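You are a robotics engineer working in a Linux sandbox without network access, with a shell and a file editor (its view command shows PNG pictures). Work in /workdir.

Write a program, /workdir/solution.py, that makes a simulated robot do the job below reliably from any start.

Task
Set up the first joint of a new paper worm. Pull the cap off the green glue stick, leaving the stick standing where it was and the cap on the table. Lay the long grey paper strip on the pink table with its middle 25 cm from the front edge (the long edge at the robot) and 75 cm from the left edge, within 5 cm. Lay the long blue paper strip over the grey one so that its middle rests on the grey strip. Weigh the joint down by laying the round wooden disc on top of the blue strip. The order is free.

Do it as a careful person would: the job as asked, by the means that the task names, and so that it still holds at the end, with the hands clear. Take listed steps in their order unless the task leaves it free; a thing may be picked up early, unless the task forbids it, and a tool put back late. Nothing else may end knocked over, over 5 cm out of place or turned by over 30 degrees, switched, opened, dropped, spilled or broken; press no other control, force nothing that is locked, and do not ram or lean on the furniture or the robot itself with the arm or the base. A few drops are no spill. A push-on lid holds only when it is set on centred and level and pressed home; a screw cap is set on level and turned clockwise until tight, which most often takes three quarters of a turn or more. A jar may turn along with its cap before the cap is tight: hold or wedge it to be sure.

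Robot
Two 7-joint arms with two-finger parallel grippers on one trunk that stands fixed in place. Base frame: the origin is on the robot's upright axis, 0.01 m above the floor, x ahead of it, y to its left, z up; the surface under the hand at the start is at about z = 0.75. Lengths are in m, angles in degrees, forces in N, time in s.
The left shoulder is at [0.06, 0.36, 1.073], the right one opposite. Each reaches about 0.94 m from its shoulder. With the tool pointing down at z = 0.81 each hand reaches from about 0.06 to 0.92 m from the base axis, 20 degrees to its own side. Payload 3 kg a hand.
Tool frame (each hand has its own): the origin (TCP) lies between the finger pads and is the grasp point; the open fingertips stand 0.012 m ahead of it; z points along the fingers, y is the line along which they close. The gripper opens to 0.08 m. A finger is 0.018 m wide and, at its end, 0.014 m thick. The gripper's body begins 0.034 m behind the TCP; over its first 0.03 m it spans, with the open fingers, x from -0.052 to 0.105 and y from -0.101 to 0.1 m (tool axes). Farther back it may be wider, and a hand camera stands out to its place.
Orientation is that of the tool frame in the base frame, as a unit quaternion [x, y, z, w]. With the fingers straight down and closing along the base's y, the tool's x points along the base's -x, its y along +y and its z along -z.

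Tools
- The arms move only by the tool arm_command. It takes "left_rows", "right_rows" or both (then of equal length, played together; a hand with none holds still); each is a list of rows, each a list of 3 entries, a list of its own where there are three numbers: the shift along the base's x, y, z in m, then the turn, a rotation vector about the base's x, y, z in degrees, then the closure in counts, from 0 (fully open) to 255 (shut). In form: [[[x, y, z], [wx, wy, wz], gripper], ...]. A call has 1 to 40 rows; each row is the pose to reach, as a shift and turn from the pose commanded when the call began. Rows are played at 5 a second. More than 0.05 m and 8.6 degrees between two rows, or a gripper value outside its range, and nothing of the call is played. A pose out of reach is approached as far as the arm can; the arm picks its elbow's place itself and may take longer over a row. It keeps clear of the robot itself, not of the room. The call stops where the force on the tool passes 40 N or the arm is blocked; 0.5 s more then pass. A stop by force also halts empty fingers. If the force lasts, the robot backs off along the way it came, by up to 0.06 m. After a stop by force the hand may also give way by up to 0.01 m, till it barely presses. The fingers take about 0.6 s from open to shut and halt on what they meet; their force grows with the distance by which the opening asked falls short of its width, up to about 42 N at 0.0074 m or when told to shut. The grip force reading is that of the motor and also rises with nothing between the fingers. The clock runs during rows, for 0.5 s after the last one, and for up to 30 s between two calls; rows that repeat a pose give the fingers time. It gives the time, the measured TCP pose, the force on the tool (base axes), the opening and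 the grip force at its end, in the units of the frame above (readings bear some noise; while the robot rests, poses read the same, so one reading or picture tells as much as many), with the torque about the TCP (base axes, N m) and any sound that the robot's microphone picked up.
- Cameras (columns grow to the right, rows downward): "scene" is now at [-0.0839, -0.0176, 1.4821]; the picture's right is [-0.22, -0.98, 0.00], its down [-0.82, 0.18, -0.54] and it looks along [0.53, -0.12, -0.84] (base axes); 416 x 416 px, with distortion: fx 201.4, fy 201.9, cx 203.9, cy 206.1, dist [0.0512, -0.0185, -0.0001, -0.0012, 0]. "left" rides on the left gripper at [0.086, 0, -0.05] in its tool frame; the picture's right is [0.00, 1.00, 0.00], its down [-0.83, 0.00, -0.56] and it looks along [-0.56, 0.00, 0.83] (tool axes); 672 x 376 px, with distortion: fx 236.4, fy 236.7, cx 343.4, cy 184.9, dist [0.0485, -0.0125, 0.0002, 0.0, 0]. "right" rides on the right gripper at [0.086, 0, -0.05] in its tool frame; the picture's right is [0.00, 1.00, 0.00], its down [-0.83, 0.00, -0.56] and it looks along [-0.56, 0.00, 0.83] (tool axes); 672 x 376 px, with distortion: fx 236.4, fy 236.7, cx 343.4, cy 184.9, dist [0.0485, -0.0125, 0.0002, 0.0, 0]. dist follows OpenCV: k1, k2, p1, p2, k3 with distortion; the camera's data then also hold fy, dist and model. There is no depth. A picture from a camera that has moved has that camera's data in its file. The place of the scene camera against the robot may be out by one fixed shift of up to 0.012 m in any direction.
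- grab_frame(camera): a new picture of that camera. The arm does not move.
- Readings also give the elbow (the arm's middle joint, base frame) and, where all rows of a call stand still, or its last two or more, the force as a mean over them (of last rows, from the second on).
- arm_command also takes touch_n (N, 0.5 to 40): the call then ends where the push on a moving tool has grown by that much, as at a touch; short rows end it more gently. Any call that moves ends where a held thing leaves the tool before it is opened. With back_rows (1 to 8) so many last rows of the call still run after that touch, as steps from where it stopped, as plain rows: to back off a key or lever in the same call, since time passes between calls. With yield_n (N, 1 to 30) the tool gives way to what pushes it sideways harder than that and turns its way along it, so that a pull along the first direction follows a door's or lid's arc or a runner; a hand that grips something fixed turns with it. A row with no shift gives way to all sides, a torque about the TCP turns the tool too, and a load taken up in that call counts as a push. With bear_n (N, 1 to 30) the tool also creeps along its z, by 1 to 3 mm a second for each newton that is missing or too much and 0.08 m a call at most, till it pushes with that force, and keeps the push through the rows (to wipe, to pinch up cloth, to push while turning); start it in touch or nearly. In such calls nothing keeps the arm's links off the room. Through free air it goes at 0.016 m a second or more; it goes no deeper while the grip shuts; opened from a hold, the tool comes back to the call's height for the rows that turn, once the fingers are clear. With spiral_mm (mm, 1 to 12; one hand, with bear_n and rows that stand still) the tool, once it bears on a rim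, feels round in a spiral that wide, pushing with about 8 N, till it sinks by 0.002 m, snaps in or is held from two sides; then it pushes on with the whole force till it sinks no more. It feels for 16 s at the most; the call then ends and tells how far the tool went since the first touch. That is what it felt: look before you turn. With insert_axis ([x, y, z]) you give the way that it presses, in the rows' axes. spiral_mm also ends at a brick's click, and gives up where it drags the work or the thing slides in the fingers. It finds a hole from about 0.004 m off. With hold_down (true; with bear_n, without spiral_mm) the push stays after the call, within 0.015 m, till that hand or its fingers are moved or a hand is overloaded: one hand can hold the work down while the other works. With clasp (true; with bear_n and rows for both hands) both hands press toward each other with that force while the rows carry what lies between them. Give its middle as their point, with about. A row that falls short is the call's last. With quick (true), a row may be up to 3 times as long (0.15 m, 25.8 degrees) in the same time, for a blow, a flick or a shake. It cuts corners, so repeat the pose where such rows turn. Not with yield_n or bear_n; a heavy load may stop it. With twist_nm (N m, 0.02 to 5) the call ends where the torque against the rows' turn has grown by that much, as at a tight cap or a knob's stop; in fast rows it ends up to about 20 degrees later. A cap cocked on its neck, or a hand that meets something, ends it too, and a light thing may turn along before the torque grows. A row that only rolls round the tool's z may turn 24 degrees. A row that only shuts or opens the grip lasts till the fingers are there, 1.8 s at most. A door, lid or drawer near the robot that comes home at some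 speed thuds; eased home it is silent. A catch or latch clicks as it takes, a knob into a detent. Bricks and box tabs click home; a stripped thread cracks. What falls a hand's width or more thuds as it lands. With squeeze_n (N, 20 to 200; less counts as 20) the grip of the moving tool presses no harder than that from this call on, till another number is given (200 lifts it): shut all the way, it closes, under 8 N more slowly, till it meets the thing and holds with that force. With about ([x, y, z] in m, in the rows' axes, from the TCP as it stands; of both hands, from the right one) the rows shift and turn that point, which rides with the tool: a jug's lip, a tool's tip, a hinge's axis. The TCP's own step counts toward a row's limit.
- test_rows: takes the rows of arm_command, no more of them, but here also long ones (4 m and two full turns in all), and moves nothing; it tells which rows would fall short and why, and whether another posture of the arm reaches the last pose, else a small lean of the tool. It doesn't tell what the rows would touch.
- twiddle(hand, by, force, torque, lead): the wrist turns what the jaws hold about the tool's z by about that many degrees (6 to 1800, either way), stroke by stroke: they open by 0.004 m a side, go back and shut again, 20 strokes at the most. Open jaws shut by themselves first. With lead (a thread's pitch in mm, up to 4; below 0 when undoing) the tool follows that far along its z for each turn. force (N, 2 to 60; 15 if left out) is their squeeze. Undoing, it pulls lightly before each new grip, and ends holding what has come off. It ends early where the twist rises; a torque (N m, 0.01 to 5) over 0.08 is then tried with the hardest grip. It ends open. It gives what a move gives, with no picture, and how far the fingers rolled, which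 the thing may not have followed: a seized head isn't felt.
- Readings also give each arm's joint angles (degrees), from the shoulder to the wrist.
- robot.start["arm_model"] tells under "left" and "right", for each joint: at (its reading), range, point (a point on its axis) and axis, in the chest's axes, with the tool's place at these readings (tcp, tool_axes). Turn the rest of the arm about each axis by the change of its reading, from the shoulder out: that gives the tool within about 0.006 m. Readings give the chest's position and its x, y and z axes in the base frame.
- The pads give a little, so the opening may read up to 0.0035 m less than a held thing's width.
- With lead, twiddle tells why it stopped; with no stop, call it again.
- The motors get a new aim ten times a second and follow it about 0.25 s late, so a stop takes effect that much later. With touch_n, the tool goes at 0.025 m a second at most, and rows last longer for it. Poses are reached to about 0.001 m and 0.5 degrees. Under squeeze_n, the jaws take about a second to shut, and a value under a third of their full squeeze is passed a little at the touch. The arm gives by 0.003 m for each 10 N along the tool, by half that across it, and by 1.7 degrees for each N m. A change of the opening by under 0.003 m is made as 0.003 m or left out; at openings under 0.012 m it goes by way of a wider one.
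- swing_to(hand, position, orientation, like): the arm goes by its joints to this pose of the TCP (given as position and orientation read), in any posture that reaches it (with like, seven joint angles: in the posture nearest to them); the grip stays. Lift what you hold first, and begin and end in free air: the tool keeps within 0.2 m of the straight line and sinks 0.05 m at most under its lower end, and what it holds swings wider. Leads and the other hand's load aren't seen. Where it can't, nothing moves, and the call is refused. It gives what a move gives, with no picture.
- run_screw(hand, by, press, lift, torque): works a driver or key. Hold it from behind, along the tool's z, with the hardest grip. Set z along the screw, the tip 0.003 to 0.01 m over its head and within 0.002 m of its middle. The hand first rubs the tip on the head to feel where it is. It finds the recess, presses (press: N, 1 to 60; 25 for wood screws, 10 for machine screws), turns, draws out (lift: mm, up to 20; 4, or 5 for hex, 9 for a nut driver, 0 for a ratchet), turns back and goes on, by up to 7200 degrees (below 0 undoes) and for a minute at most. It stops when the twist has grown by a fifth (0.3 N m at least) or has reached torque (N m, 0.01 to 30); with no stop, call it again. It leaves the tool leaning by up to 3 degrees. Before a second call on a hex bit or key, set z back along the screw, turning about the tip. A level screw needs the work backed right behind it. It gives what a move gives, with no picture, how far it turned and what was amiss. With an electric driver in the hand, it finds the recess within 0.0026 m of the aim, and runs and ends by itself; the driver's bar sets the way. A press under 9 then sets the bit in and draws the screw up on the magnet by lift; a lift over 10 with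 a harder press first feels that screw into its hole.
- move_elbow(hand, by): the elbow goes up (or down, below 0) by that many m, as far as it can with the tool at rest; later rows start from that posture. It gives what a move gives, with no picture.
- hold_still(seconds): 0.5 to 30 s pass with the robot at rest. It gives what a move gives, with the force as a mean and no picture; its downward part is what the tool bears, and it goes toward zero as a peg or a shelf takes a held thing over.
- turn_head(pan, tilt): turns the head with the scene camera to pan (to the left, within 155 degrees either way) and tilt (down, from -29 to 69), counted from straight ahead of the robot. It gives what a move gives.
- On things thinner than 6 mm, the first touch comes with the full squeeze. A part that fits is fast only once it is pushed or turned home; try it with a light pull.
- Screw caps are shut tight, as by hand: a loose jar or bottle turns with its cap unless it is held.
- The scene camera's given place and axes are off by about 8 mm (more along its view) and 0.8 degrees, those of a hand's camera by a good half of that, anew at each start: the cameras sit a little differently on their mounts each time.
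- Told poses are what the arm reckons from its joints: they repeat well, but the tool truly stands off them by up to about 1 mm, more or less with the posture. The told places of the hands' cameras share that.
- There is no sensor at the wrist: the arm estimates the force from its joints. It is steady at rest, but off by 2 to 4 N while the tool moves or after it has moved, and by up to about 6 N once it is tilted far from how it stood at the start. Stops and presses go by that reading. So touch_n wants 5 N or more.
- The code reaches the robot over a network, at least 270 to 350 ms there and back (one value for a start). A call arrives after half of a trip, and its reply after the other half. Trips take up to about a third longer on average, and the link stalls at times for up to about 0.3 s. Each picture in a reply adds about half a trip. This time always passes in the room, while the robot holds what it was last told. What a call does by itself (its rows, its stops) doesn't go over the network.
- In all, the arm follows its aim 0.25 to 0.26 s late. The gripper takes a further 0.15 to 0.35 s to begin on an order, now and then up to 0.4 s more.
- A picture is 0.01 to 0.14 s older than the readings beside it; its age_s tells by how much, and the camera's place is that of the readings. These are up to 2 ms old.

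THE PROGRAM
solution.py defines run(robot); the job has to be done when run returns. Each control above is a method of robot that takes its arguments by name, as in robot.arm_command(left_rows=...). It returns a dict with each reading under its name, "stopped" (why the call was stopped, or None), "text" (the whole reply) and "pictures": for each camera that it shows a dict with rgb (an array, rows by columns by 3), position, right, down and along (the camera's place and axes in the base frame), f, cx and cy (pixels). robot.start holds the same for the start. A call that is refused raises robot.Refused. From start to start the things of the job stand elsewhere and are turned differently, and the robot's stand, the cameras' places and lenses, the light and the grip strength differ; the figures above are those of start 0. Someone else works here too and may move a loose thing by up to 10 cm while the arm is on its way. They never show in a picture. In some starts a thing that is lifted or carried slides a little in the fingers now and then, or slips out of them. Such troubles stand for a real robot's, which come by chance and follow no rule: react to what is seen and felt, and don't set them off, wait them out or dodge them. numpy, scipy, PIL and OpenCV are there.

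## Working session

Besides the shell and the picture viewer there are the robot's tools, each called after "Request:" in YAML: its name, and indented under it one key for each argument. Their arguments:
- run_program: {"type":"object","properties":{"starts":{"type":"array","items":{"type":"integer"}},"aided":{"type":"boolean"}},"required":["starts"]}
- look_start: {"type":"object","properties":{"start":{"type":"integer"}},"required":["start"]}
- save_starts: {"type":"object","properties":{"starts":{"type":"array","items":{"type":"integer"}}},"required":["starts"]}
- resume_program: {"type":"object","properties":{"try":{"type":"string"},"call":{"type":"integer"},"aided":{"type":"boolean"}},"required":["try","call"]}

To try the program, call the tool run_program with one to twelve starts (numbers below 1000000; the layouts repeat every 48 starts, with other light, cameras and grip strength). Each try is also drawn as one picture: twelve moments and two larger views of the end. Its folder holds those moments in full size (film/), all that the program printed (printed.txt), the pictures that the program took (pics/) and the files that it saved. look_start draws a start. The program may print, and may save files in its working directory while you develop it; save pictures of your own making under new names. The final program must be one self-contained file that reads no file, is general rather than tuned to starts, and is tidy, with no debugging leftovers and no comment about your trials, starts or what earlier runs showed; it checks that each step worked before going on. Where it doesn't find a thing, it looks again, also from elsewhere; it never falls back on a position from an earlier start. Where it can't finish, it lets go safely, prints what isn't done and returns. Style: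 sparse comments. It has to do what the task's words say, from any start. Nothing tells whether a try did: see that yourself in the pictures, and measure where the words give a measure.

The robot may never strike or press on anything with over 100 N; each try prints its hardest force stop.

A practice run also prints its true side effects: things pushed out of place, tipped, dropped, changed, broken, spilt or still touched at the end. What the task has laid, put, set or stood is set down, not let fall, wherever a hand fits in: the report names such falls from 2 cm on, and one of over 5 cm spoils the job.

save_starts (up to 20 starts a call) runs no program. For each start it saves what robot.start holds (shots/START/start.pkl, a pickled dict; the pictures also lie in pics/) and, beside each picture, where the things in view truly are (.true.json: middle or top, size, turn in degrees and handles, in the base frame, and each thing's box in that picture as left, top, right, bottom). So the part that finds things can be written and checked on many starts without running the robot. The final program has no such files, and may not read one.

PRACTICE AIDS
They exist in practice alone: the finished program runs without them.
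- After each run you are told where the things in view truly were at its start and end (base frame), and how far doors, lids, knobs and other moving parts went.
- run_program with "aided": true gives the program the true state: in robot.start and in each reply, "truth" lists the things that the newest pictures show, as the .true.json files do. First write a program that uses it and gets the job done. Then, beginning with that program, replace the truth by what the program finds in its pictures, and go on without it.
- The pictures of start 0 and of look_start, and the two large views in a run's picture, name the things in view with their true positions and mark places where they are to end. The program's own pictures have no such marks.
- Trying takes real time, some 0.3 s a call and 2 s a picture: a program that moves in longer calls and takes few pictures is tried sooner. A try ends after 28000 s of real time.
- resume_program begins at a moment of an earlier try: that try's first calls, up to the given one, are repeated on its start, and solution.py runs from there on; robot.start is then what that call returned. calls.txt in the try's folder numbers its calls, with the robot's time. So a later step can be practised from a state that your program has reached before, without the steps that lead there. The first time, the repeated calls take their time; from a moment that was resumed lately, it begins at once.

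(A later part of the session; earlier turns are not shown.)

```bash
cd /workdir && wc -l dev/*.py solution.py && cat dev/p1_view.py
```

```text
    39 dev/base.py
    21 dev/e1.py
    39 dev/e2.py
    16 dev/e3.py
    30 dev/e4.py
    38 dev/e5.py
    16 dev/e6.py
    21 dev/e7.py
    23 dev/e8.py
     5 dev/ed.py
    23 dev/kin.py
    11 dev/mont.py
   411 dev/p1_view.py
   807 dev/p2_job.py
    35 dev/p9_dev.py
    43 dev/pe.py
    50 dev/rp.py
     9 dev/sheet.py
    13 dev/sv.py
    15 dev/t1.py
    34 dev/t2.py
    19 dev/t3.py
     8 dev/t4.py
    20 dev/tr.py
  1253 solution.py
  2999 total
"""First joint of a paper worm: cross two paper strips, weigh them down, uncap the glue stick.

The strips are slid under the fingertips so that they stay uncreased; the blue one is raised
into a low arch that passes over the grey one's end and is let down on its middle.
"""
from collections import namedtuple
from functools import cached_property

import cv2
import numpy as np
from scipy import ndimage
from scipy.optimize import least_squares
from scipy.spatial.transform import Rotation

UP = np.array([0.0, 0.0, 1.0])

FROM_FRONT, FROM_LEFT = 0.25, 0.75
ROUGH_TABLE_Z, TABLE_WIDTH, WORK_DEPTH = 0.75, 1.5, 0.8
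TABLE_COLOUR = np.array([1.0, 0.62, 0.62])
STRIP_LENGTH = 0.297
STRIP_WIDTH = {"grey": 0.030, "blue": 0.025}
DISC_RADIUS, DISC_HEIGHT = 0.030, 0.006
CAP_RADIUS, CAP_HEIGHT = 0.0118, 0.023
STICK_RADIUS, CAPPED_HEIGHT = 0.011, 0.085
RADIUS = {"disc": DISC_RADIUS, "cap": CAP_RADIUS}
JOINT = ("grey", "blue", "disc")

OPEN, SHUT, TIP = 0.08, 255, 0.012
PAD = np.array([0.001, 0.045, 0.002])  # where an open finger's pad appears, in the tool frame
EASY_REACH, FULL_REACH = 0.73, 0.78  # level distance from the shoulder, fingers down
VIEW_HEIGHT, TRAVEL_HEIGHT, CARRY_HEIGHT = 0.25, 0.14, 0.014
SKIM = 0.0014  # fingertips that touch paper drag it along
PRESS_DEPTH = 0.005  # the arm's give turns this into about 10 N
ARCH_OPENING = 0.072  # any tighter would crease the paper
RUN_UP = 0.185  # from the grey strip's middle to where the blue one is arched
CAP_GRIP_HEIGHT, CAP_DOWN_PITCH = 0.077, 122

SURVEY = (("left", (0.42, 0.30, 1.10, 270, 92)), ("right", (0.38, -0.18, 1.10, 180, 78)),
          ("right", (0.58, -0.42, 1.05, 110, 40)), ("left", (0.52, 0.17, 1.10, 180, 88)))

# outlines seen from above, as circles (toward the hand's camera, aside, radius)
POINT_SHAPE = np.zeros((1, 3))
FINGER_SHAPE = np.array([(0, -0.047, 0.011), (0, 0.047, 0.011)])
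HAND_SHAPE = np.array([(0, y, 0.03) for y in np.linspace(-0.08, 0.08, 7)]
                      + [(-0.035, 0, 0.022), (0.055, 0, 0.015), (0.088, 0, 0.02)])
LEANING_SHAPE = HAND_SHAPE + [0.02, 0, 0.005]
CAP_SHAPE = np.array([(0, 0, 0.04), (0.06, 0, 0.02), (0.11, 0, 0.025)])
PULL_SHAPE = np.array([(-0.06, y, 0.03) for y in (-0.08, -0.04, 0.04, 0.08)] + [(-0.12, 0, 0.04), (0.12, 0, 0.02)])


class Trouble(Exception):
    """A step did not work out."""


class Slipped(Trouble):
    """A held thing left the fingers."""


Slide = namedtuple("Slide", "arm route shape")


# ---------------------------------------------------------------- geometry

def heading(angle):
    a = np.radians(angle)
    return np.stack([np.cos(a), np.sin(a)], -1)


def bearing(v):
    return float(np.degrees(np.arctan2(v[1], v[0])))


def nearest_turn(angle, to, period=180):
    return to + (angle - to + period / 2) % period - period / 2


def length(v):
    return np.linalg.norm(v, axis=-1)


def tool_axes(yaw, pitch=90):
    """Fingers down with the camera toward yaw; a lower pitch swings the fingers toward yaw."""
    out, p = np.append(heading(yaw), 0), np.radians(pitch)
    x, z = out * np.sin(p) + UP * np.cos(p), out * np.cos(p) - UP * np.sin(p)
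    return np.column_stack([x, np.cross(z, x), z])


class Grid:
    """Square cells over a part of the table."""

    def __init__(self, low, high, step):
        self.low, self.step = np.array(low, float), step
        axes = [np.arange(a, b, step) for a, b in zip(low, high)]
        self.xy = np.stack(np.meshgrid(*axes, indexing="ij"), -1)

    def read(self, field, xy):
        cells = np.moveaxis((xy - self.low) / self.step, -1, 0)
        return ndimage.map_coordinates(field, cells, order=1, cval=0)

    def distance(self, free):
        return ndimage.distance_transform_edt(free) * self.step


def lifted(xy, z):
    xy = np.asarray(xy, float)
    return np.concatenate([xy, np.full(xy.shape[:-1] + (1,), z)], -1)


def midline(strip, reach, aside=0.0):
    return strip[:2] + aside * heading(strip[2] + 90) + np.outer(np.linspace(-reach, reach, 61), heading(strip[2]))


def in_strip(strip, xy):
    """Coordinates along and across a strip (x, y, angle), from its middle."""
    return (xy - strip[:2]) @ heading(strip[2]), (xy - strip[:2]) @ heading(strip[2] + 90)


def crossing(first, second):
    normals = heading(np.array([first[2], second[2]]) + 90)
    return np.linalg.solve(normals, [normals[0] @ first[:2], normals[1] @ second[:2]])


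# ---------------------------------------------------------------- pictures

def disk(radius):
    return cv2.getStructuringElement(cv2.MORPH_ELLIPSE, (2 * radius + 1,) * 2)


def morph(mask, operation, radius):
    return cv2.morphologyEx(mask.astype(np.uint8), operation, disk(radius)) > 0


def blobs(mask, least):
    """The connected parts of a mask with at least so many pixels, largest first."""
    _, labels, stats, _ = cv2.connectedComponentsWithStats(mask.astype(np.uint8), connectivity=4)
    areas = stats[1:, cv2.CC_STAT_AREA]
    return [labels == i + 1 for i in np.argsort(-areas) if areas[i] >= least]


class View:
    """A picture with its camera model; colours are judged against the table's own."""

    def __init__(self, picture, shift=(0, 0, 0)):
        self.rgb = cv2.GaussianBlur(np.asarray(picture["rgb"], np.float32), (0, 0), 0.8)
        self.axes = np.array([picture[k] for k in ("right", "down", "along")], float)
        self.origin = np.array(picture["position"], float) + np.asarray(shift) @ self.axes
        self.focal = np.array([picture["f"], picture.get("fy", picture["f"])], float)
        self.centre = np.array([picture["cx"], picture["cy"]], float)
        self.dist = np.array(picture.get("dist", np.zeros(5)), float)
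        self.clear = np.ones(self.rgb.shape[:2], bool)

    def hide_fingers(self, position, axes, opening):
        hidden = np.zeros(self.clear.shape, np.uint8)
        outline = ((-0.002, 0.013), (0.016, 0.013), (0.031, -0.03), (0.031, -0.045), (0, -0.045))
        for side in (-1, 1):
            corners = np.array([(x, side * (opening / 2 + y), z) for x in (-0.011, 0.011) for y, z in outline])
            pixels = self.project(position + corners @ axes.T).astype(np.int32)
            cv2.fillConvexPoly(hidden, cv2.convexHull(pixels), 1)
        self.clear = hidden == 0

    def project(self, points):
        p = (points - self.origin) @ self.axes.T
        x, y = np.moveaxis(p[..., :2] / np.maximum(p[..., 2:], 1e-3), -1, 0)
        k1, k2, p1, p2, k3 = self.dist
        r = np.minimum(x * x + y * y, 4)
        bent = np.stack([x * k + 2 * p1 * x * y + p2 * (r + 2 * x * x),
                         y * k + 2 * p2 * x * y + p1 * (r + 2 * y * y)], -1)
        return np.clip(bent * self.focal + self.centre, -5000, 5000)

    def rays(self, pixels):
        bent = (np.asarray(pixels, float).reshape(-1, 1, 2) - self.centre) / self.focal
        return lifted(cv2.undistortPoints(bent, np.eye(3), self.dist)[:, 0], 1) @ self.axes

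    def on_plane(self, pixels, z):
        rays = self.rays(pixels)
        return self.origin[:2] + rays[:, :2] * (z - self.origin[2]) / np.minimum(rays[:, 2:], -1e-3)

    def sample(self, image, points):
        return cv2.remap(image.astype(np.float32), self.project(points).astype(np.float32),
                         None, cv2.INTER_LINEAR)

    @cached_property
    def hsv(self):
        """Hue, saturation and value, balanced so that the table has hue 0 and value 1."""
        hue, saturation, value = cv2.split(cv2.cvtColor(self.rgb / 255, cv2.COLOR_RGB2HSV))
        likely = self.clear & ((hue < 30) | (hue > 305)) & (saturation > 0.2) & (value > 0.2)
        pink = np.median(self.rgb[likely], axis=0) if likely.sum() > 100 else 200 * TABLE_COLOUR
        balanced = (self.rgb * TABLE_COLOUR / pink).astype(np.float32)
        hue, saturation, value = cv2.split(cv2.cvtColor(balanced, cv2.COLOR_RGB2HSV))
        return nearest_turn(hue, 100, 360), saturation, value

    @cached_property
    def table(self):
        """Bare table: the wide, smooth area that is pink, or bleached by the lamp."""
        hue, saturation, value = self.hsv
        smooth = np.log(cv2.GaussianBlur(self.rgb, (0, 0), 1.0) + 30)
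        slope = np.hypot(cv2.Sobel(smooth, -1, 1, 0), cv2.Sobel(smooth, -1, 0, 1)).max(2) / 8
        pink = (hue > -45) & (hue < 17) & (saturation > 0.22) & (saturation < 0.62) & (value > 0.3)
        bleached = (value > 0.98) & (saturation < 0.28)
        allowed = (pink | bleached) & self.clear
        parts = blobs(morph(allowed & (slope < 0.028), cv2.MORPH_OPEN, 2), 1000)
        parts = [part for part in parts if pink[part].mean() > 0.3]
        mask = np.zeros(pink.shape, bool)
        for part in parts:
            if part.sum() > 0.4 * parts[0].sum():
                mask |= part
        return ndimage.binary_dilation(mask, iterations=3, mask=allowed)

    def coloured(self, name):
        hue, saturation, value = self.hsv
        if name == "blue":
            mask = (hue > 190) & (hue < 245) & (saturation > 0.45)
        elif name == "green":
            mask = (hue > 75) & (hue < 195) & (saturation > 0.1) & (saturation < 0.8)
        elif name == "wood":
            mask = (hue > 17) & (hue < 62) & (saturation > 0.15) & (saturation < 0.66) & (value > 0.5)
        else:
            around = cv2.blur(cv2.morphologyEx(value, cv2.MORPH_CLOSE, np.ones((61, 61))), (9, 9))
            mask = (saturation < np.where((hue < -25) | (hue > 245), 0.4, 0.25)) & (value < 0.82 * around)
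        return morph(mask & self.clear, cv2.MORPH_OPEN, 1)

    def outlines(self, mask, z, least=30):
        """The outlines of a mask's parts, dropped onto the plane at height z."""
        contours, _ = cv2.findContours(mask.astype(np.uint8), cv2.RETR_LIST, cv2.CHAIN_APPROX_NONE)
        return [self.on_plane(c[:, 0], z) for c in contours if cv2.contourArea(c) >= least]

    def share(self, mask, points):
        """The share of the points that appear within the mask."""
        return self.sample(mask, np.reshape(points, (1, -1, 3))).mean()

    def overlooks(self, xy, z):
        """Whether a place is seen closely and steeply enough to tell what lies there."""
        return length(xy - self.origin[:2]) < min(1.8 * (self.origin[2] - z), 0.62)


def camera_shift(view, position, axes):
    """How far a hand camera sits off its told place, from where the open pads appear."""
    red = view.rgb[..., 0]
    normal, target = np.zeros((3, 3)), np.zeros(3)
    for side in (-1, 1):
        pad = position + axes @ (PAD * [1, side, 1])
        window = np.zeros(red.shape, np.uint8)
        cv2.circle(window, tuple(int(c) for c in view.project(pad)), 70, 1, -1)
        dark, bright = np.percentile(red[window > 0], [7, 45])
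        parts = blobs(morph((red < (dark + bright) / 2) & (window > 0), cv2.MORPH_OPEN, 6), 1200)
        if not parts or parts[0].sum() > 4000:
            return None
        rows, columns = np.nonzero(parts[0])
        hull = cv2.moments(cv2.convexHull(np.column_stack([columns, rows]).astype(np.int32)))
        ray = view.rays([hull["m10"] / hull["m00"], hull["m01"] / hull["m00"]])[0]
        across = np.eye(3) - np.outer(ray, ray) / (ray @ ray)
        normal += across
        target += across @ (pad - view.origin)
    shift = view.axes @ np.linalg.solve(normal, target)
    return shift if length(shift) < 0.018 else None


# ---------------------------------------------------------------- finding things

def find_strip(view, name, z, on_table):
    """(x, y, angle) of a strip whose two ends are in view; its middle may be covered."""
    width = STRIP_WIDTH[name]
    pieces = []
    for outline in view.outlines(view.coloured(name), z + 0.001):
        outline = outline.astype(np.float32)
        short, long = sorted(cv2.minAreaRect(outline)[1])
        if abs(short - width) < 0.014 and long > 0.04 and cv2.contourArea(outline) > 0.6 * short * long:
            pieces.append(outline)
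    for i, first in enumerate(pieces):
        for second in pieces[i:]:
            points = np.vstack([first, second])
            centre, (a, b), angle = cv2.minAreaRect(points)
            if abs(max(a, b) - STRIP_LENGTH) > 0.025 or min(a, b) > width + 0.016:
                continue
            strip = np.array([*centre, angle if a > b else angle + 90])
            whole = view.share(view.clear, lifted(midline(strip, max(a, b) / 2 + 0.004)[[0, -1]], z)) > 0.95
            flanks = min(view.share(view.table, lifted(midline(strip, 0.14, aside), z)) for aside in (-0.03, 0.03))
            if whole and flanks > 0.35 and view.overlooks(strip[:2], z) and on_table(strip[:2]):
                return strip
    return None


def recentre(view, name, strip, z):
    """The strip shifted sideways to where parts of it are seen in full width; or None."""
    asides = np.arange(-0.03, 0.0305, 0.001)
    seen = view.sample(view.coloured(name), lifted([midline(strip, 0.11, aside) for aside in asides], z + 0.001))
    whole = seen[:, np.abs(seen.sum(0) * 0.001 - STRIP_WIDTH[name]) < 0.004]
    if whole.shape[1] < 4:
        return None
    return strip + np.append(np.median(asides @ whole / whole.sum(0)) * heading(strip[2] + 90), 0)


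def find_disc(view, z, on_table):
    best, most = None, 0.55
    for outline in view.outlines(view.coloured("wood"), z + DISC_HEIGHT / 2):
        if cv2.contourArea(outline.astype(np.float32)) < 0.0015 or not on_table(outline).any():
            continue
        seeds = outline[::len(outline) // 24 + 1, None] + DISC_RADIUS * heading(np.arange(0, 360, 10))
        seeds = seeds.reshape(-1, 2)
        votes = (np.abs(length(outline[::len(outline) // 200 + 1] - seeds[:, None]) - DISC_RADIUS) < 0.003).sum(1)
        *centre, radius = least_squares(lambda c: length(outline - c[:2]) - c[2],
                                        [*seeds[votes.argmax()], DISC_RADIUS], loss="cauchy", f_scale=0.002).x
        centre = np.array(centre)
        rim = centre + radius * heading(np.arange(0, 360, 10))
        filled = view.share(view.coloured("wood"), lifted((rim + centre) / 2, z + DISC_HEIGHT))
        traced = np.mean(length(rim[:, None] - outline).min(1) < 0.0035)
        whole = view.share(view.clear, lifted(centre + 1.15 * (rim - centre), z + DISC_HEIGHT)) > 0.92
        fits = abs(radius - DISC_RADIUS) < 0.0045 and filled > 0.6 and whole
        if fits and traced > most and view.overlooks(centre, z) and on_table(centre):
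            best, most = centre, traced
    return best


def find_loose_cap(view, z, stick, on_table):
    """The stubby green thing nearest to the stick, whichever way up it lies."""
    green = view.coloured("green").astype(np.uint8)
    girth = stick + (STICK_RADIUS + 0.008) * heading(np.arange(0, 360, 30))
    outline = view.project(np.vstack([lifted(girth, z), lifted(girth, z + CAPPED_HEIGHT)]))
    cv2.fillConvexPoly(green, cv2.convexHull(outline.astype(np.int32)), 0)
    found = []
    for part in blobs(green, 40):
        hull = cv2.convexHull(np.argwhere(part)[:, ::-1].astype(np.int32))[:, 0]
        rays = view.rays(hull)
        rays /= length(rays)[:, None]
        centre = view.on_plane((hull.min(0) + hull.max(0)) / 2, z + CAP_RADIUS)[0]
        toward = lifted(centre, z + CAP_RADIUS) - view.origin
        across = np.linalg.svd(toward[None])[2][1:]
        short, long = sorted(cv2.minAreaRect((length(toward) * rays @ across.T).astype(np.float32))[1])
        if short > 0.013 and 0.017 < long < 0.038 and view.overlooks(centre, z) and on_table(centre):
            found.append(centre)
    found = [centre for centre in found if length(centre - stick) < 0.7]
    return min(found, key=lambda centre: length(centre - stick), default=None)


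def find_stick(views, grid, z, on_table):
    """Where the views agree on something green, slim and upright."""
    score = np.zeros(grid.xy.shape[:2])
    for view in views:
        green = view.coloured("green")
        toward = view.origin[:2] - grid.xy
        skin = grid.xy + STICK_RADIUS * toward / (length(toward)[..., None] + 1e-6)
        foot, top = (np.mean([view.sample(green, lifted(skin, z + h)) for h in heights], axis=0)
                     for heights in ((0.005, 0.016, 0.024), (0.056, 0.068, 0.08)))
        score += (0.4 * foot + 0.6 * top) * (1 - view.sample(view.table, lifted(grid.xy, z + 0.04)))
    score = cv2.blur(score, (3, 3)) * on_table(grid.xy)
    return grid.xy[np.unravel_index(score.argmax(), score.shape)] if score.max() > 1.2 else None


def fit_cap(view, guess, top):
    """Centre of the upright cap near the guess, from the free side of its upper rim."""
    ring = heading(np.arange(0, 360, 15))
    green, centre = view.coloured("green"), np.array(guess)

    def rim(xy, z, radius=CAP_RADIUS):
        return view.project(lifted(xy + radius * ring, z))

    for margin in (0.015, 0.004):
        window = np.zeros(green.shape, np.uint8)
        cv2.fillConvexPoly(window, rim(centre, top, CAP_RADIUS + margin).astype(np.int32), 1)
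        parts = blobs(green & (window > 0), 80)
        if not parts:
            return None
        free = ring[ring @ (rim(centre, top) - rim(centre, top - 0.01)).mean(0) > -0.5]
        extent = (np.argwhere(parts[0])[:, ::-1] @ free.T).max(0) + 1.5
        fit = least_squares(lambda c: (rim(c, top) @ free.T).max(0) - extent, centre, loss="soft_l1", x_scale=0.001)
        centre = fit.x
    pixel = length(lifted(centre, top) - view.origin) / view.focal[0]
    filled = view.share(green, lifted(centre + CAP_RADIUS / 2 * ring, top))
    return centre if filled > 0.7 and np.abs(fit.fun).mean() * pixel < 0.0015 else None


def find_edges(views, z):
    """The table's front left corner and its directions to the back and to the right."""
    rims = []
    for view in views:
        inner = ndimage.binary_erosion(view.clear, iterations=4)
        top = ndimage.binary_fill_holes(view.table)
        pixels = np.argwhere(top & ~morph(top, cv2.MORPH_ERODE, 1) & inner)[:, ::-1]
        if len(pixels):
            rims.append(view.on_plane(pixels, z))
    if not rims:
        return None
    rim = np.unique(np.round(np.vstack(rims) / 0.004), axis=0) * 0.004

    def bare(points):
        return np.max([view.sample(view.table, lifted(points, z)[None]) for view in views], axis=0).mean()

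    def best_line(points, outward):
        offsets = points @ outward
        levels = np.arange(-1.5, 1.5, 0.003)
        counts = ndimage.uniform_filter1d(np.histogram(offsets, levels)[0] * 5.0, 5)
        for i in np.argsort(-counts)[:25]:
            on = points[np.abs(offsets - levels[i]) < 0.009]
            if len(on) > 30 and bare(on + 0.04 * outward) < 0.3 and bare(on - 0.03 * outward) > 0.6:
                return on
        return points[:0]

    angles = np.arange(-25, 25.1, 0.5)
    sharpness = [(np.histogram(rim @ heading(a), np.arange(0, 0.7, 0.008))[0] ** 2.0).sum() for a in angles]
    front = best_line(rim, -heading(angles[np.argmax(sharpness)]))
    if len(front) < 100:
        return None
    back = np.linalg.svd(front - front.mean(0), full_matrices=False)[2][1]
    back *= np.sign(back[0])
    right = np.array([back[1], -back[0]])
    depth = (rim - front.mean(0)) @ back
    side = best_line(rim[(depth > 0.015) & (depth < 0.6) & (rim @ right < np.percentile(front @ right, 10))], -right)
    if not len(side):
        return None
    return back * (front @ back).mean() + right * (side @ right).mean(), back, right
```

```bash
cd /workdir && sed -n 1,520p dev/p2_job.py
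```

```text
# ---------------------------------------------------------------- free room

def placed(shape, poses):
    """Centres of a shape's circles (ahead, aside, radius) at the poses (x, y, yaw)."""
    poses = np.asarray(poses, float)[..., None, :]
    return poses[..., :2] + shape[:, :1] * heading(poses[..., 2]) + shape[:, 1:2] * heading(poses[..., 2] + 90)


def strip_shape(aside=0.0):
    return np.array([(0, aside + y, 0.017) for y in np.linspace(-0.138, 0.138, 17)])


def along_route(route, count=16):
    route = np.asarray(route, float)
    share = np.linspace(0, 1, count)[:, None]
    legs = route[..., :-1, None, :] * (1 - share) + route[..., 1:, None, :] * share
    return legs.reshape(route.shape[:-2] + (-1, 3))


class Table:
    """The table top with its loose things, and the room between them."""

    def __init__(self, views, z, open_stick=None):
        edges = find_edges(views, z)
        if edges is None:
            raise Trouble("the table's edges are not in sight")
        self.z = z
        self.corner, self.back, self.right = edges
        self.goal = self.corner + FROM_FRONT * self.back + FROM_LEFT * self.right
        self.grid = Grid((0.05, -0.95), (1.25, 1.05), 0.004)
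        self.stick = find_stick(views, self.grid, z, self.holds) if open_stick is None else open_stick

        # the best view has the last word, so that neighbours share one camera's error
        names = JOINT + ("cap",) * (open_stick is not None)
        sightings = [(view, self.find_all(view, names)) for view in views]
        self.things, self.blue_under = {}, False
        for view, found in sorted(sightings, key=self.merit):
            self.note(view, found)

        # a place is free if any camera sees bare table through it
        xy = self.grid.xy
        low, *above, top = (np.max([view.sample(view.table, lifted(xy, z + h)) for view in views], axis=0) > 0.5
                            for h in (0, 0.012, 0.022, 0.032, 0.055))
        low |= self.things_gap(xy, self.things) < 0.012
        low = morph(low, cv2.MORPH_CLOSE, 1) & self.holds(xy, 0)
        high = np.any(above, axis=0) | low | ((xy - self.corner) @ self.back < 0.05)
        high = morph(high, cv2.MORPH_CLOSE, 3) & morph(high | top, cv2.MORPH_CLOSE, 1)
        stick = np.zeros_like(low) if self.stick is None else length(xy - self.stick) < CAP_RADIUS
        self.stick_stands = (stick & ~top).any()
        self.low, self.high = self.grid.distance(low & ~stick), self.grid.distance(high & ~stick)

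    def merit(self, sighting):
        view, found = sighting
        return len(found.keys() & JOINT), -length(lifted(self.goal, self.z) - view.origin)

    def holds(self, xy, margin=0.02):
        depth, side = (xy - self.corner) @ self.back, (xy - self.corner) @ self.right
        return (depth > -margin) & (depth < WORK_DEPTH) & (side > 0) & (side < TABLE_WIDTH)

    def find(self, view, name):
        if name == "disc":
            return find_disc(view, self.z, self.holds)
        if name == "cap":
            return find_loose_cap(view, self.z, self.stick, self.holds)
        return find_strip(view, name, self.z, self.holds)

    def find_all(self, view, names):
        found = {name: self.find(view, name) for name in names}
        return {name: at for name, at in found.items() if at is not None}

    def note(self, view, found):
        self.things.update(found)
        if "blue" in found:
            line = lifted(midline(found["blue"], 0.12), self.z + 0.001)
            self.blue_under = view.share(view.coloured("grey"), line) > 0.06

    def things_gap(self, xy, names):
        gap = np.ones(xy.shape[:-1])
        for name in self.things.keys() & names:
            at = self.things[name]
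            if name in RADIUS:
                gap = np.minimum(gap, length(xy - at) - RADIUS[name])
            else:
                outside = np.abs(np.stack(in_strip(at, xy), -1)) - [STRIP_LENGTH / 2, STRIP_WIDTH[name] / 2]
                gap = np.minimum(gap, length(np.maximum(outside, 0)))
        return gap

    def floor_gap(self, shape, poses, ignore=()):
        """Clearance of a shape on the table top."""
        xy = placed(shape, poses)
        gap = np.minimum(self.grid.read(self.low, xy), self.things_gap(xy, self.things.keys() - ignore))
        return (gap - shape[:, 2]).min(-1)

    def air_gap(self, shape, poses):
        """Clearance of a shape from the things that stand tall."""
        return (self.grid.read(self.high, placed(shape, poses)) - shape[:, 2]).min(-1)

    def route(self, start, end, shape=None, ignore=()):
        """A short way for a low hand, and what it slides, that keeps its distance; or None."""
        random = np.random.default_rng(0)

        def rate(routes):
            poses = along_route(routes)
            gap = self.air_gap(HAND_SHAPE, poses)
            if shape is not None:
                gap = np.minimum(gap, self.floor_gap(shape, poses, ignore))
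            steps = length(np.diff(poses, axis=1) * [1, 1, 0.002])
            least = min(0.004, gap[0, 0] - 0.003, gap[0, -1] - 0.003)
            cost = (steps * (1 + (np.maximum(0.035 - gap[:, 1:], 0) / 0.01) ** 2)).sum(1)
            return cost + 100 * (gap.min(1) < least)

        best = np.linspace(start, end, 4)
        for spread in (0.1, 0.06, 0.03, 0.015):
            routes = np.repeat(best[None], 300, axis=0)
            routes[1:, 1:3] += random.normal(size=(299, 2, 3)) * [spread, spread, 250 * spread]
            cost = rate(routes)
            best = routes[cost.argmin()]
        return best if cost.min() < 100 else None

    def spots(self, near, yaw):
        """Poses all over the table, nearest first."""
        xy = self.grid.xy[::3, ::3].reshape(-1, 2)
        xy = xy[self.holds(xy)]
        return lifted(xy[np.argsort(length(xy - near))], yaw)


# ---------------------------------------------------------------- arms

class Arm:
    """One arm; its poses are (x, y, z, yaw, pitch) as in tool_axes."""

    def __init__(self, robot, name):
        self.robot, self.name = robot, name
        self.side = 1 if name == "left" else -1
        self.shoulder = np.array([0.06, 0.36 * self.side])
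        self.reply = robot.start
        self.camera_shift = np.zeros(3)
        self.closure, self.holding = self.counts(self.opening), False
        self.aim = self.measured()
        self.pose = np.append(self.aim[0], [bearing(self.aim[1][:, 0]) % 360, 90])

    @staticmethod
    def counts(opening):
        return int(np.clip(round(SHUT * (1 - opening / OPEN)), 0, SHUT))

    @property
    def opening(self):
        return self.reply[self.name + "_opening"]

    @property
    def height(self):
        return self.reply[self.name + "_position"][2]

    def measured(self):
        return (np.array(self.reply[self.name + "_position"]),
                Rotation.from_quat(self.reply[self.name + "_orientation"]).as_matrix())

    def stretch(self, xy):
        return length(np.asarray(xy)[..., :2] - self.shoulder)

    def easy_yaw(self, xy):
        return 180 + bearing(xy[:2] - self.shoulder) - 20 * self.side

    def rows(self, poses):
        position, axes = self.aim
        turns = [Rotation.from_matrix(tool_axes(*p[3:]) @ axes.T).as_rotvec(degrees=True) for p in poses]
        return {self.name + "_rows": [[(p[:3] - position).tolist(), turn.tolist(), self.closure]
                                      for p, turn in zip(poses, turns)]}

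    def steps(self, poses, step, turn):
        path = [self.pose]
        for pose in np.array(poses, float):
            change = pose - path[-1]
            count = int(np.ceil(max(length(change[:3]) / step, length(change[3:]) / turn, 0.5)))
            path += list(np.linspace(path[-1], pose, count + 1)[1:])
        return path[1:]

    def reaches(self, *poses):
        try:
            reply = self.robot.test_rows(**self.rows(self.steps(poses, 0.15, 30)))
        except self.robot.Refused:
            return False
        return "every row is in reach" in reply["text"]

    def play(self, *poses, step=0.04, turn=8.0, **options):
        """Go through the poses; returns why the arm stopped early, or None."""
        path = self.steps(poses, step, turn)
        for first in range(0, len(path), 40):
            part = path[first:first + 40]
            self.reply = self.robot.arm_command(**self.rows(part), **options)
            stopped = self.reply["stopped"]
            self.holding &= self.opening > 0.015 and "left the tool" not in (stopped or "")
            position, axes = self.measured()
            if stopped:
                line = np.array(self.steps(part, 0.0003, 0.5))
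                errors = length(line[:, :3] - position) + [0.01 * np.abs(tool_axes(*p[3:]) - axes).max() for p in line]
                self.pose = line[errors.argmin()]
            else:
                self.pose = part[-1]
            self.aim = self.pose[:3], tool_axes(*self.pose[3:])
            slack = 0.0025 if position[2] > ROUGH_TABLE_Z + 0.06 else 0.012
            astray = length(position - self.aim[0]) > slack or np.abs(axes - self.aim[1]).max() > 10 * slack
            if astray or (stopped and "row's line" not in stopped):
                self.pose, self.aim = np.append(position, self.pose[3:]), (position, axes)
            if stopped:
                return stopped
        return None

    def go(self, *poses, **options):
        stopped = self.play(*poses, **options)
        if self.closure == SHUT and not self.holding:
            raise Slipped(f"the {self.name} hand lost its hold")
        if stopped or length(self.measured()[0] - np.array(poses[-1][:3])) > 0.012:
            raise Trouble(f"the {self.name} hand did not arrive ({stopped or 'out of reach'})")

    def at_height(self, z):
        return np.array([*self.pose[:2], z, *self.pose[3:]])

    def feel_down(self, lowest):
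        """Sink until something is felt, no lower than given; tells whether it was."""
        return self.play(self.at_height(lowest), step=0.0015, touch_n=6) is not None

    def grip(self, opening, force=200):
        self.closure = self.counts(opening)
        self.play(*[self.pose] * (5 if opening == 0 else 2), squeeze_n=force)
        self.holding = opening == 0 and self.opening > 0.015
        return self.opening

    def snapshot(self):
        reply = self.robot.grab_frame(camera=self.name)
        if self.name + "_position" in reply:
            self.reply = reply
        return reply["pictures"][self.name], self.measured(), self.opening

    def view(self, snapshot=None):
        picture, pose, opening = snapshot or self.snapshot()
        view = View(picture, self.camera_shift)
        view.hide_fingers(*pose, opening)
        return view


# ---------------------------------------------------------------- the job

class Job:
    def __init__(self, robot):
        self.robot = robot
        self.arms = self.left, self.right = Arm(robot, "left"), Arm(robot, "right")
        self.z = ROUGH_TABLE_Z
        self.table = self.stick = None
        self.uncapped = False

    @property
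    def things(self):
        return self.table.things

    # getting about

    def way_to(self, arm, pose):
        safe = self.z + TRAVEL_HEIGHT
        way = [arm.at_height(safe)] if arm.pose[2] < safe - 0.005 else []
        if pose[2] < safe - 0.005:
            way.append((*pose[:2], safe, *pose[3:]))
        return way + [pose]

    def park(self, arm):
        pose = (0.33, self.table.goal[1] + (0.42 if arm is self.left else -0.66), self.z + 0.28, 180, 90)
        if length(arm.pose[:3] - pose[:3]) > 0.03:
            arm.go(*self.way_to(arm, pose))

    def hover(self, arm, pose):
        self.park(self.right if arm is self.left else self.left)
        arm.closure = 0
        arm.go(*self.way_to(arm, (*pose[:2], self.z + TRAVEL_HEIGHT, pose[2], 90)))

    def nearer_arm(self, *places):
        return min(self.arms, key=lambda arm: max(arm.stretch(xy) for xy in places))

    def let_go(self):
        """Open the hands and lift them clear; what they hold is put down first."""
        for arm in self.arms:
            try:
                if arm.holding:
                    self.put_down(arm)
                if arm.pose[2] < self.z + TRAVEL_HEIGHT - 0.005:
                    self.rise(arm)
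            except (Trouble, self.robot.Refused) as trouble:
                print("could not lift the hand:", trouble)
            arm.closure = 0

    # looking

    def tour(self, turn):
        """Pictures from all round; each turn takes them from other places."""
        change = np.array([(0, 0, 0, 0, 0), (-0.04, -0.06, 0.04, -14, 0), (0.04, 0.04, 0.02, 12, -4)][turn % 3])
        shots = []
        for side, pose in SURVEY:
            arm = self.left if side == "left" else self.right
            other = self.right if arm is self.left else self.left
            if length(other.pose[:2] - pose[:2]) < 0.3 and self.table:
                self.park(other)
            arm.closure = 0
            arm.play(*self.way_to(arm, pose + change), pose + change)
            shots.append((arm, arm.snapshot()))
        return shots

    def survey(self, shots=(), turns=1, rough=False):
        """Map the table and find the things, with more turns round it while one is missing."""
        shots, missing = list(shots), ["the table"]
        for turn in range(3):
            if turn or not shots:
                shots += self.tour(turn)
            if turn + 1 < turns:
                continue
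            try:
                self.table = Table([arm.view(shot) for arm, shot in shots], self.z,
                                   self.stick if self.uncapped else None)
            except Trouble:
                continue
            missing = [name for name in JOINT + ("cap",) * self.uncapped if name not in self.things]
            missing += ["glue stick"] * (self.table.stick is None)
            if rough or not missing:
                return shots
        if self.table is None:
            raise Trouble("the table was not found")
        print("not found:", ", ".join(missing))
        return shots

    def calibrate(self):
        """Feel the table's height and find how each hand camera sits."""
        heights = []
        for arm in self.arms:
            spots = self.table.spots(self.table.goal + [-0.08, 0.2 * arm.side], 180)
            roomy = (self.table.floor_gap(FINGER_SHAPE, spots) > 0.06) & (self.table.air_gap(HAND_SHAPE, spots) > 0.06)
            roomy &= (spots[:, 1] - self.table.goal[1]) * arm.side > 0.15
            if not roomy.any():
                raise Trouble("no bare place to feel the table")
            for spot in spots[roomy][:300:100]:
                arm.go(*self.way_to(arm, (*spot[:2], ROUGH_TABLE_Z + 0.07, 180, 90)))
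                picture, pose, _ = arm.snapshot()
                shift = camera_shift(View(picture), *pose)
                if shift is not None:
                    arm.camera_shift = shift
                    break
            arm.go(arm.at_height(ROUGH_TABLE_Z + 0.05))
            for _ in range(4):
                before = arm.height
                if not arm.feel_down(ROUGH_TABLE_Z - 0.04):
                    raise Trouble("the table was not felt")
                if before - arm.height < 0.002:
                    break
            heights.append(arm.height - TIP)
            arm.go(arm.at_height(arm.height + TRAVEL_HEIGHT))
        self.z = min(np.mean(heights), min(heights) + 0.001)

    def stand_back(self, arm, xy, swing):
        yaw = arm.pose[3] + swing * np.sign(arm.easy_yaw(xy) - arm.pose[3])
        pose = (*(xy + 0.08 * heading(yaw)), self.z + VIEW_HEIGHT, yaw, 90)
        arm.play(pose, pose)

    def look(self, arm, *names):
        """Measure the named things afresh and note others that have moved; tells whether any has."""
        before, missing = dict(self.things), set(names)
        for swing in (None, 0, 50)[len(names) > 1:]:
            if swing is not None:
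                self.stand_back(arm, np.mean([self.things[name][:2] for name in names], axis=0), swing)
            view = arm.view()
            found = self.table.find_all(view, before)
            self.table.note(view, {name: at for name, at in found.items()
                                   if name in names or length(at[:2] - before[name][:2]) > 0.02})
            missing -= found.keys()
            if not missing:
                return any(length(self.things[name][:2] - at[:2]) > 0.02 for name, at in before.items())
        raise Trouble("lost sight of: " + ", ".join(missing))

    # the strips

    def hold_on_strip(self, name, goal, ignore):
        """The arm, its first and last pose and the strip's shape in it, to slide a strip to a goal."""
        strip = self.things[name]
        goal = np.append(goal[:2], nearest_turn(goal[2], strip[2]))
        options = []
        for arm in self.arms:
            for offset in np.linspace(-0.085, 0.085, 11):
                poses = np.array([[*(at[:2] + offset * heading(at[2])), at[2] - 90] for at in (strip, goal)])
                flips = round((arm.easy_yaw(poses.mean(0)) - poses[:, 2].mean()) / 180)
                poses[:, 2] += 180 * flips
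                stretch = arm.stretch(poses).max()
                gap = min(self.table.air_gap(HAND_SHAPE, poses).min(),
                          self.table.floor_gap(FINGER_SHAPE, poses[0], ignore))
                blocked = self.table.floor_gap(FINGER_SHAPE, along_route(poses), ignore).min() < 0.003
                cost = (abs(offset) + 0.3 * stretch + 5 * max(stretch - EASY_REACH, 0)
                        + 5 * max(0.025 - gap, 0) + 0.2 * blocked)
                if stretch < FULL_REACH and gap > 0.003:
                    options.append((cost, arm, *poses, strip_shape(offset if flips % 2 else -offset)))
        return min(options, key=lambda option: option[0])[1:] if options else None

    def plan_slide(self, name, goal, ignore=(), over=()):
        """The ignored things will be gone by then; the strip itself may pass over some more."""
        hold = self.hold_on_strip(name, goal, [name, *ignore])
        if hold is None:
            return None
        arm, start, end, shape = hold
        route = self.table.route(start, end, shape, [name, *ignore, *over])
        return None if route is None else Slide(arm, route, shape)

    def press(self, arm, name, pose, reach=0.025):
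        """Set both open fingertips on a strip, if it is seen to reach so far each way, and bear on it."""
        above = (*pose[:2], self.z + TIP + 0.014, pose[2], 90)
        arm.go((*pose[:2], self.z + TRAVEL_HEIGHT, pose[2], 90), above, above, step=0.03)
        view = arm.view()
        if view.share(view.coloured(name) | ~view.table, lifted(midline(pose + [0, 0, 90], reach), self.z)) < 0.9:
            raise Trouble(f"the {name} strip is not under the fingers")
        for _ in range(2):
            if arm.feel_down(self.z + TIP - 0.008) and arm.height < self.z + TIP + 0.0035:
                arm.go(arm.at_height(arm.height - PRESS_DEPTH), step=0.002)
                return
        raise Trouble(f"the fingers did not come down on the {name} strip")

    def drag(self, arm, route, step):
        arm.go(*[(x, y, arm.pose[2], yaw, 90) for x, y, yaw in route], step=step, turn=4)

    def rise(self, arm):
        arm.play(arm.at_height(arm.height + 0.012), step=0.006)
        arm.closure = 0
        arm.go(arm.at_height(self.z + TRAVEL_HEIGHT), step=0.03)

    def slide(self, name, goal, over=()):
        for looked in (False, True):
            plan = self.plan_slide(name, goal, over=over)
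            if plan is None:
                raise Trouble(f"no free way for the {name} strip")
            if not looked or length(plan.arm.pose[:2] - plan.route[0, :2]) > 0.05:
                self.hover(plan.arm, plan.route[0])
                if self.look(plan.arm, name):
                    return
        self.press(plan.arm, name, plan.route[0])
        self.drag(plan.arm, plan.route[1:], 0.015)
        self.rise(plan.arm)
        self.look(plan.arm, name)

    def bridge(self):
        """Arch the blue strip, run it along the grey one and let it down on the middle."""
        arm = self.nearer_arm(self.things["blue"], self.things["grey"])

        def hold():
            blue = self.things["blue"]
            return np.append(blue[:2], nearest_turn(blue[2] + 90, yaw))

        yaw = arm.easy_yaw(self.things["blue"])
        yaw = hold()[2]
        self.hover(arm, hold())
        if self.look(arm, "blue") or self.look(arm, "grey") or not self.lined_up():
            return
        grey, start = self.things["grey"], hold()
        yaw = nearest_turn(grey[2], start[2])
        self.press(arm, "blue", start, 0.135)
        self.drag(arm, [(*(grey[:2] + in_strip(grey, start[:2])[0] * heading(grey[2])), yaw)], 0.005)
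        arm.grip(ARCH_OPENING)
        view = arm.view()
        if view.share(view.coloured("blue"), lifted(arm.pose[:2] - 0.005 * heading(yaw), self.z + 0.014)) < 0.5:
            raise Trouble("the blue strip did not arch")
        self.drag(arm, [(*grey[:2], yaw)], 0.01)
        arm.grip(OPEN)
        self.rise(arm)
        self.look(arm, "blue", "grey")

    def square(self):
        return abs(nearest_turn(self.things["blue"][2] - self.things["grey"][2], 90) - 90) < 15

    def lined_up(self):
        """Whether the blue strip waits square to the grey one, just off its end."""
        along, across = in_strip(self.things["grey"], self.things["blue"][:2])
        return self.square() and abs(abs(along) - RUN_UP - 0.004) < 0.02 and abs(across) < 0.02

    def crossed(self):
        """Whether the blue strip lies somewhere across and on top of the grey one."""
        grey, blue = self.things["grey"], self.things["blue"]
        along, across = in_strip(grey, midline(blue, 0.12))
        steep = abs(nearest_turn(blue[2] - grey[2], 0)) > 45
        return steep and ((np.abs(along) < 0.14) & (np.abs(across) < 0.004)).any() and not self.table.blue_under

    def grey_laid(self):
        return length(self.things["grey"][:2] - self.table.goal) < 0.025

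    def blue_laid(self):
        along, across = in_strip(self.things["grey"], self.things["blue"][:2])
        return self.crossed() and abs(along) < 0.03 and abs(across) < 0.01

    def disc_laid(self):
        grey, blue, disc = (self.things[name] for name in JOINT)
        return self.crossed() and length(disc - crossing(grey, blue)) < 0.008

    def plan_joint(self):
        """Where the grey strip goes, where the blue one waits off its end, and their ways there."""
        grey, blue = self.things["grey"], self.things["blue"]
        settled = self.grey_laid()
        middle = grey[:2] if settled else self.table.goal
        options = []
        for angle in grey[2] + np.arange(0, 360, 6):
            stays = settled and abs(nearest_turn(angle - grey[2], 0)) < 1
            wait = np.append(middle + RUN_UP * heading(angle), angle + 90)
            run = along_route([(*wait[:2], angle), (*middle, angle)])
            arm = self.nearer_arm(wait, middle)
            hand = run + [0, 0, nearest_turn(angle, arm.easy_yaw(wait)) - angle]
            gap = min(self.table.floor_gap(strip_shape(), run, self.things).min(),
                      self.table.air_gap(HAND_SHAPE, hand).min(),
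                      1 if stays else self.table.floor_gap(strip_shape(), (*middle, angle + 90), ["grey", *RADIUS]))
            turns = abs(nearest_turn(angle - grey[2], 0)) + abs(nearest_turn(wait[2] - blue[2], 0))
            cost = (length(wait[:2] - blue[:2]) + 0.001 * turns + 8 * max(0.035 - gap, 0) - stays
                    + 5 * max(arm.stretch(wait) - EASY_REACH, 0))
            if gap > 0.006 and arm.stretch(wait) < FULL_REACH:
                options.append((cost, stays, np.append(middle, angle), wait, Slide(arm, run[[0, -1]], strip_shape())))
        for _, stays, goal, wait, run in sorted(options, key=lambda option: option[0])[:12]:
            slides = [] if stays else [self.plan_slide("grey", goal, RADIUS)]
            self.things["grey"] = goal
            slides += [self.plan_slide("blue", wait, RADIUS), run]
            self.things["grey"] = grey
            if all(slides):
```

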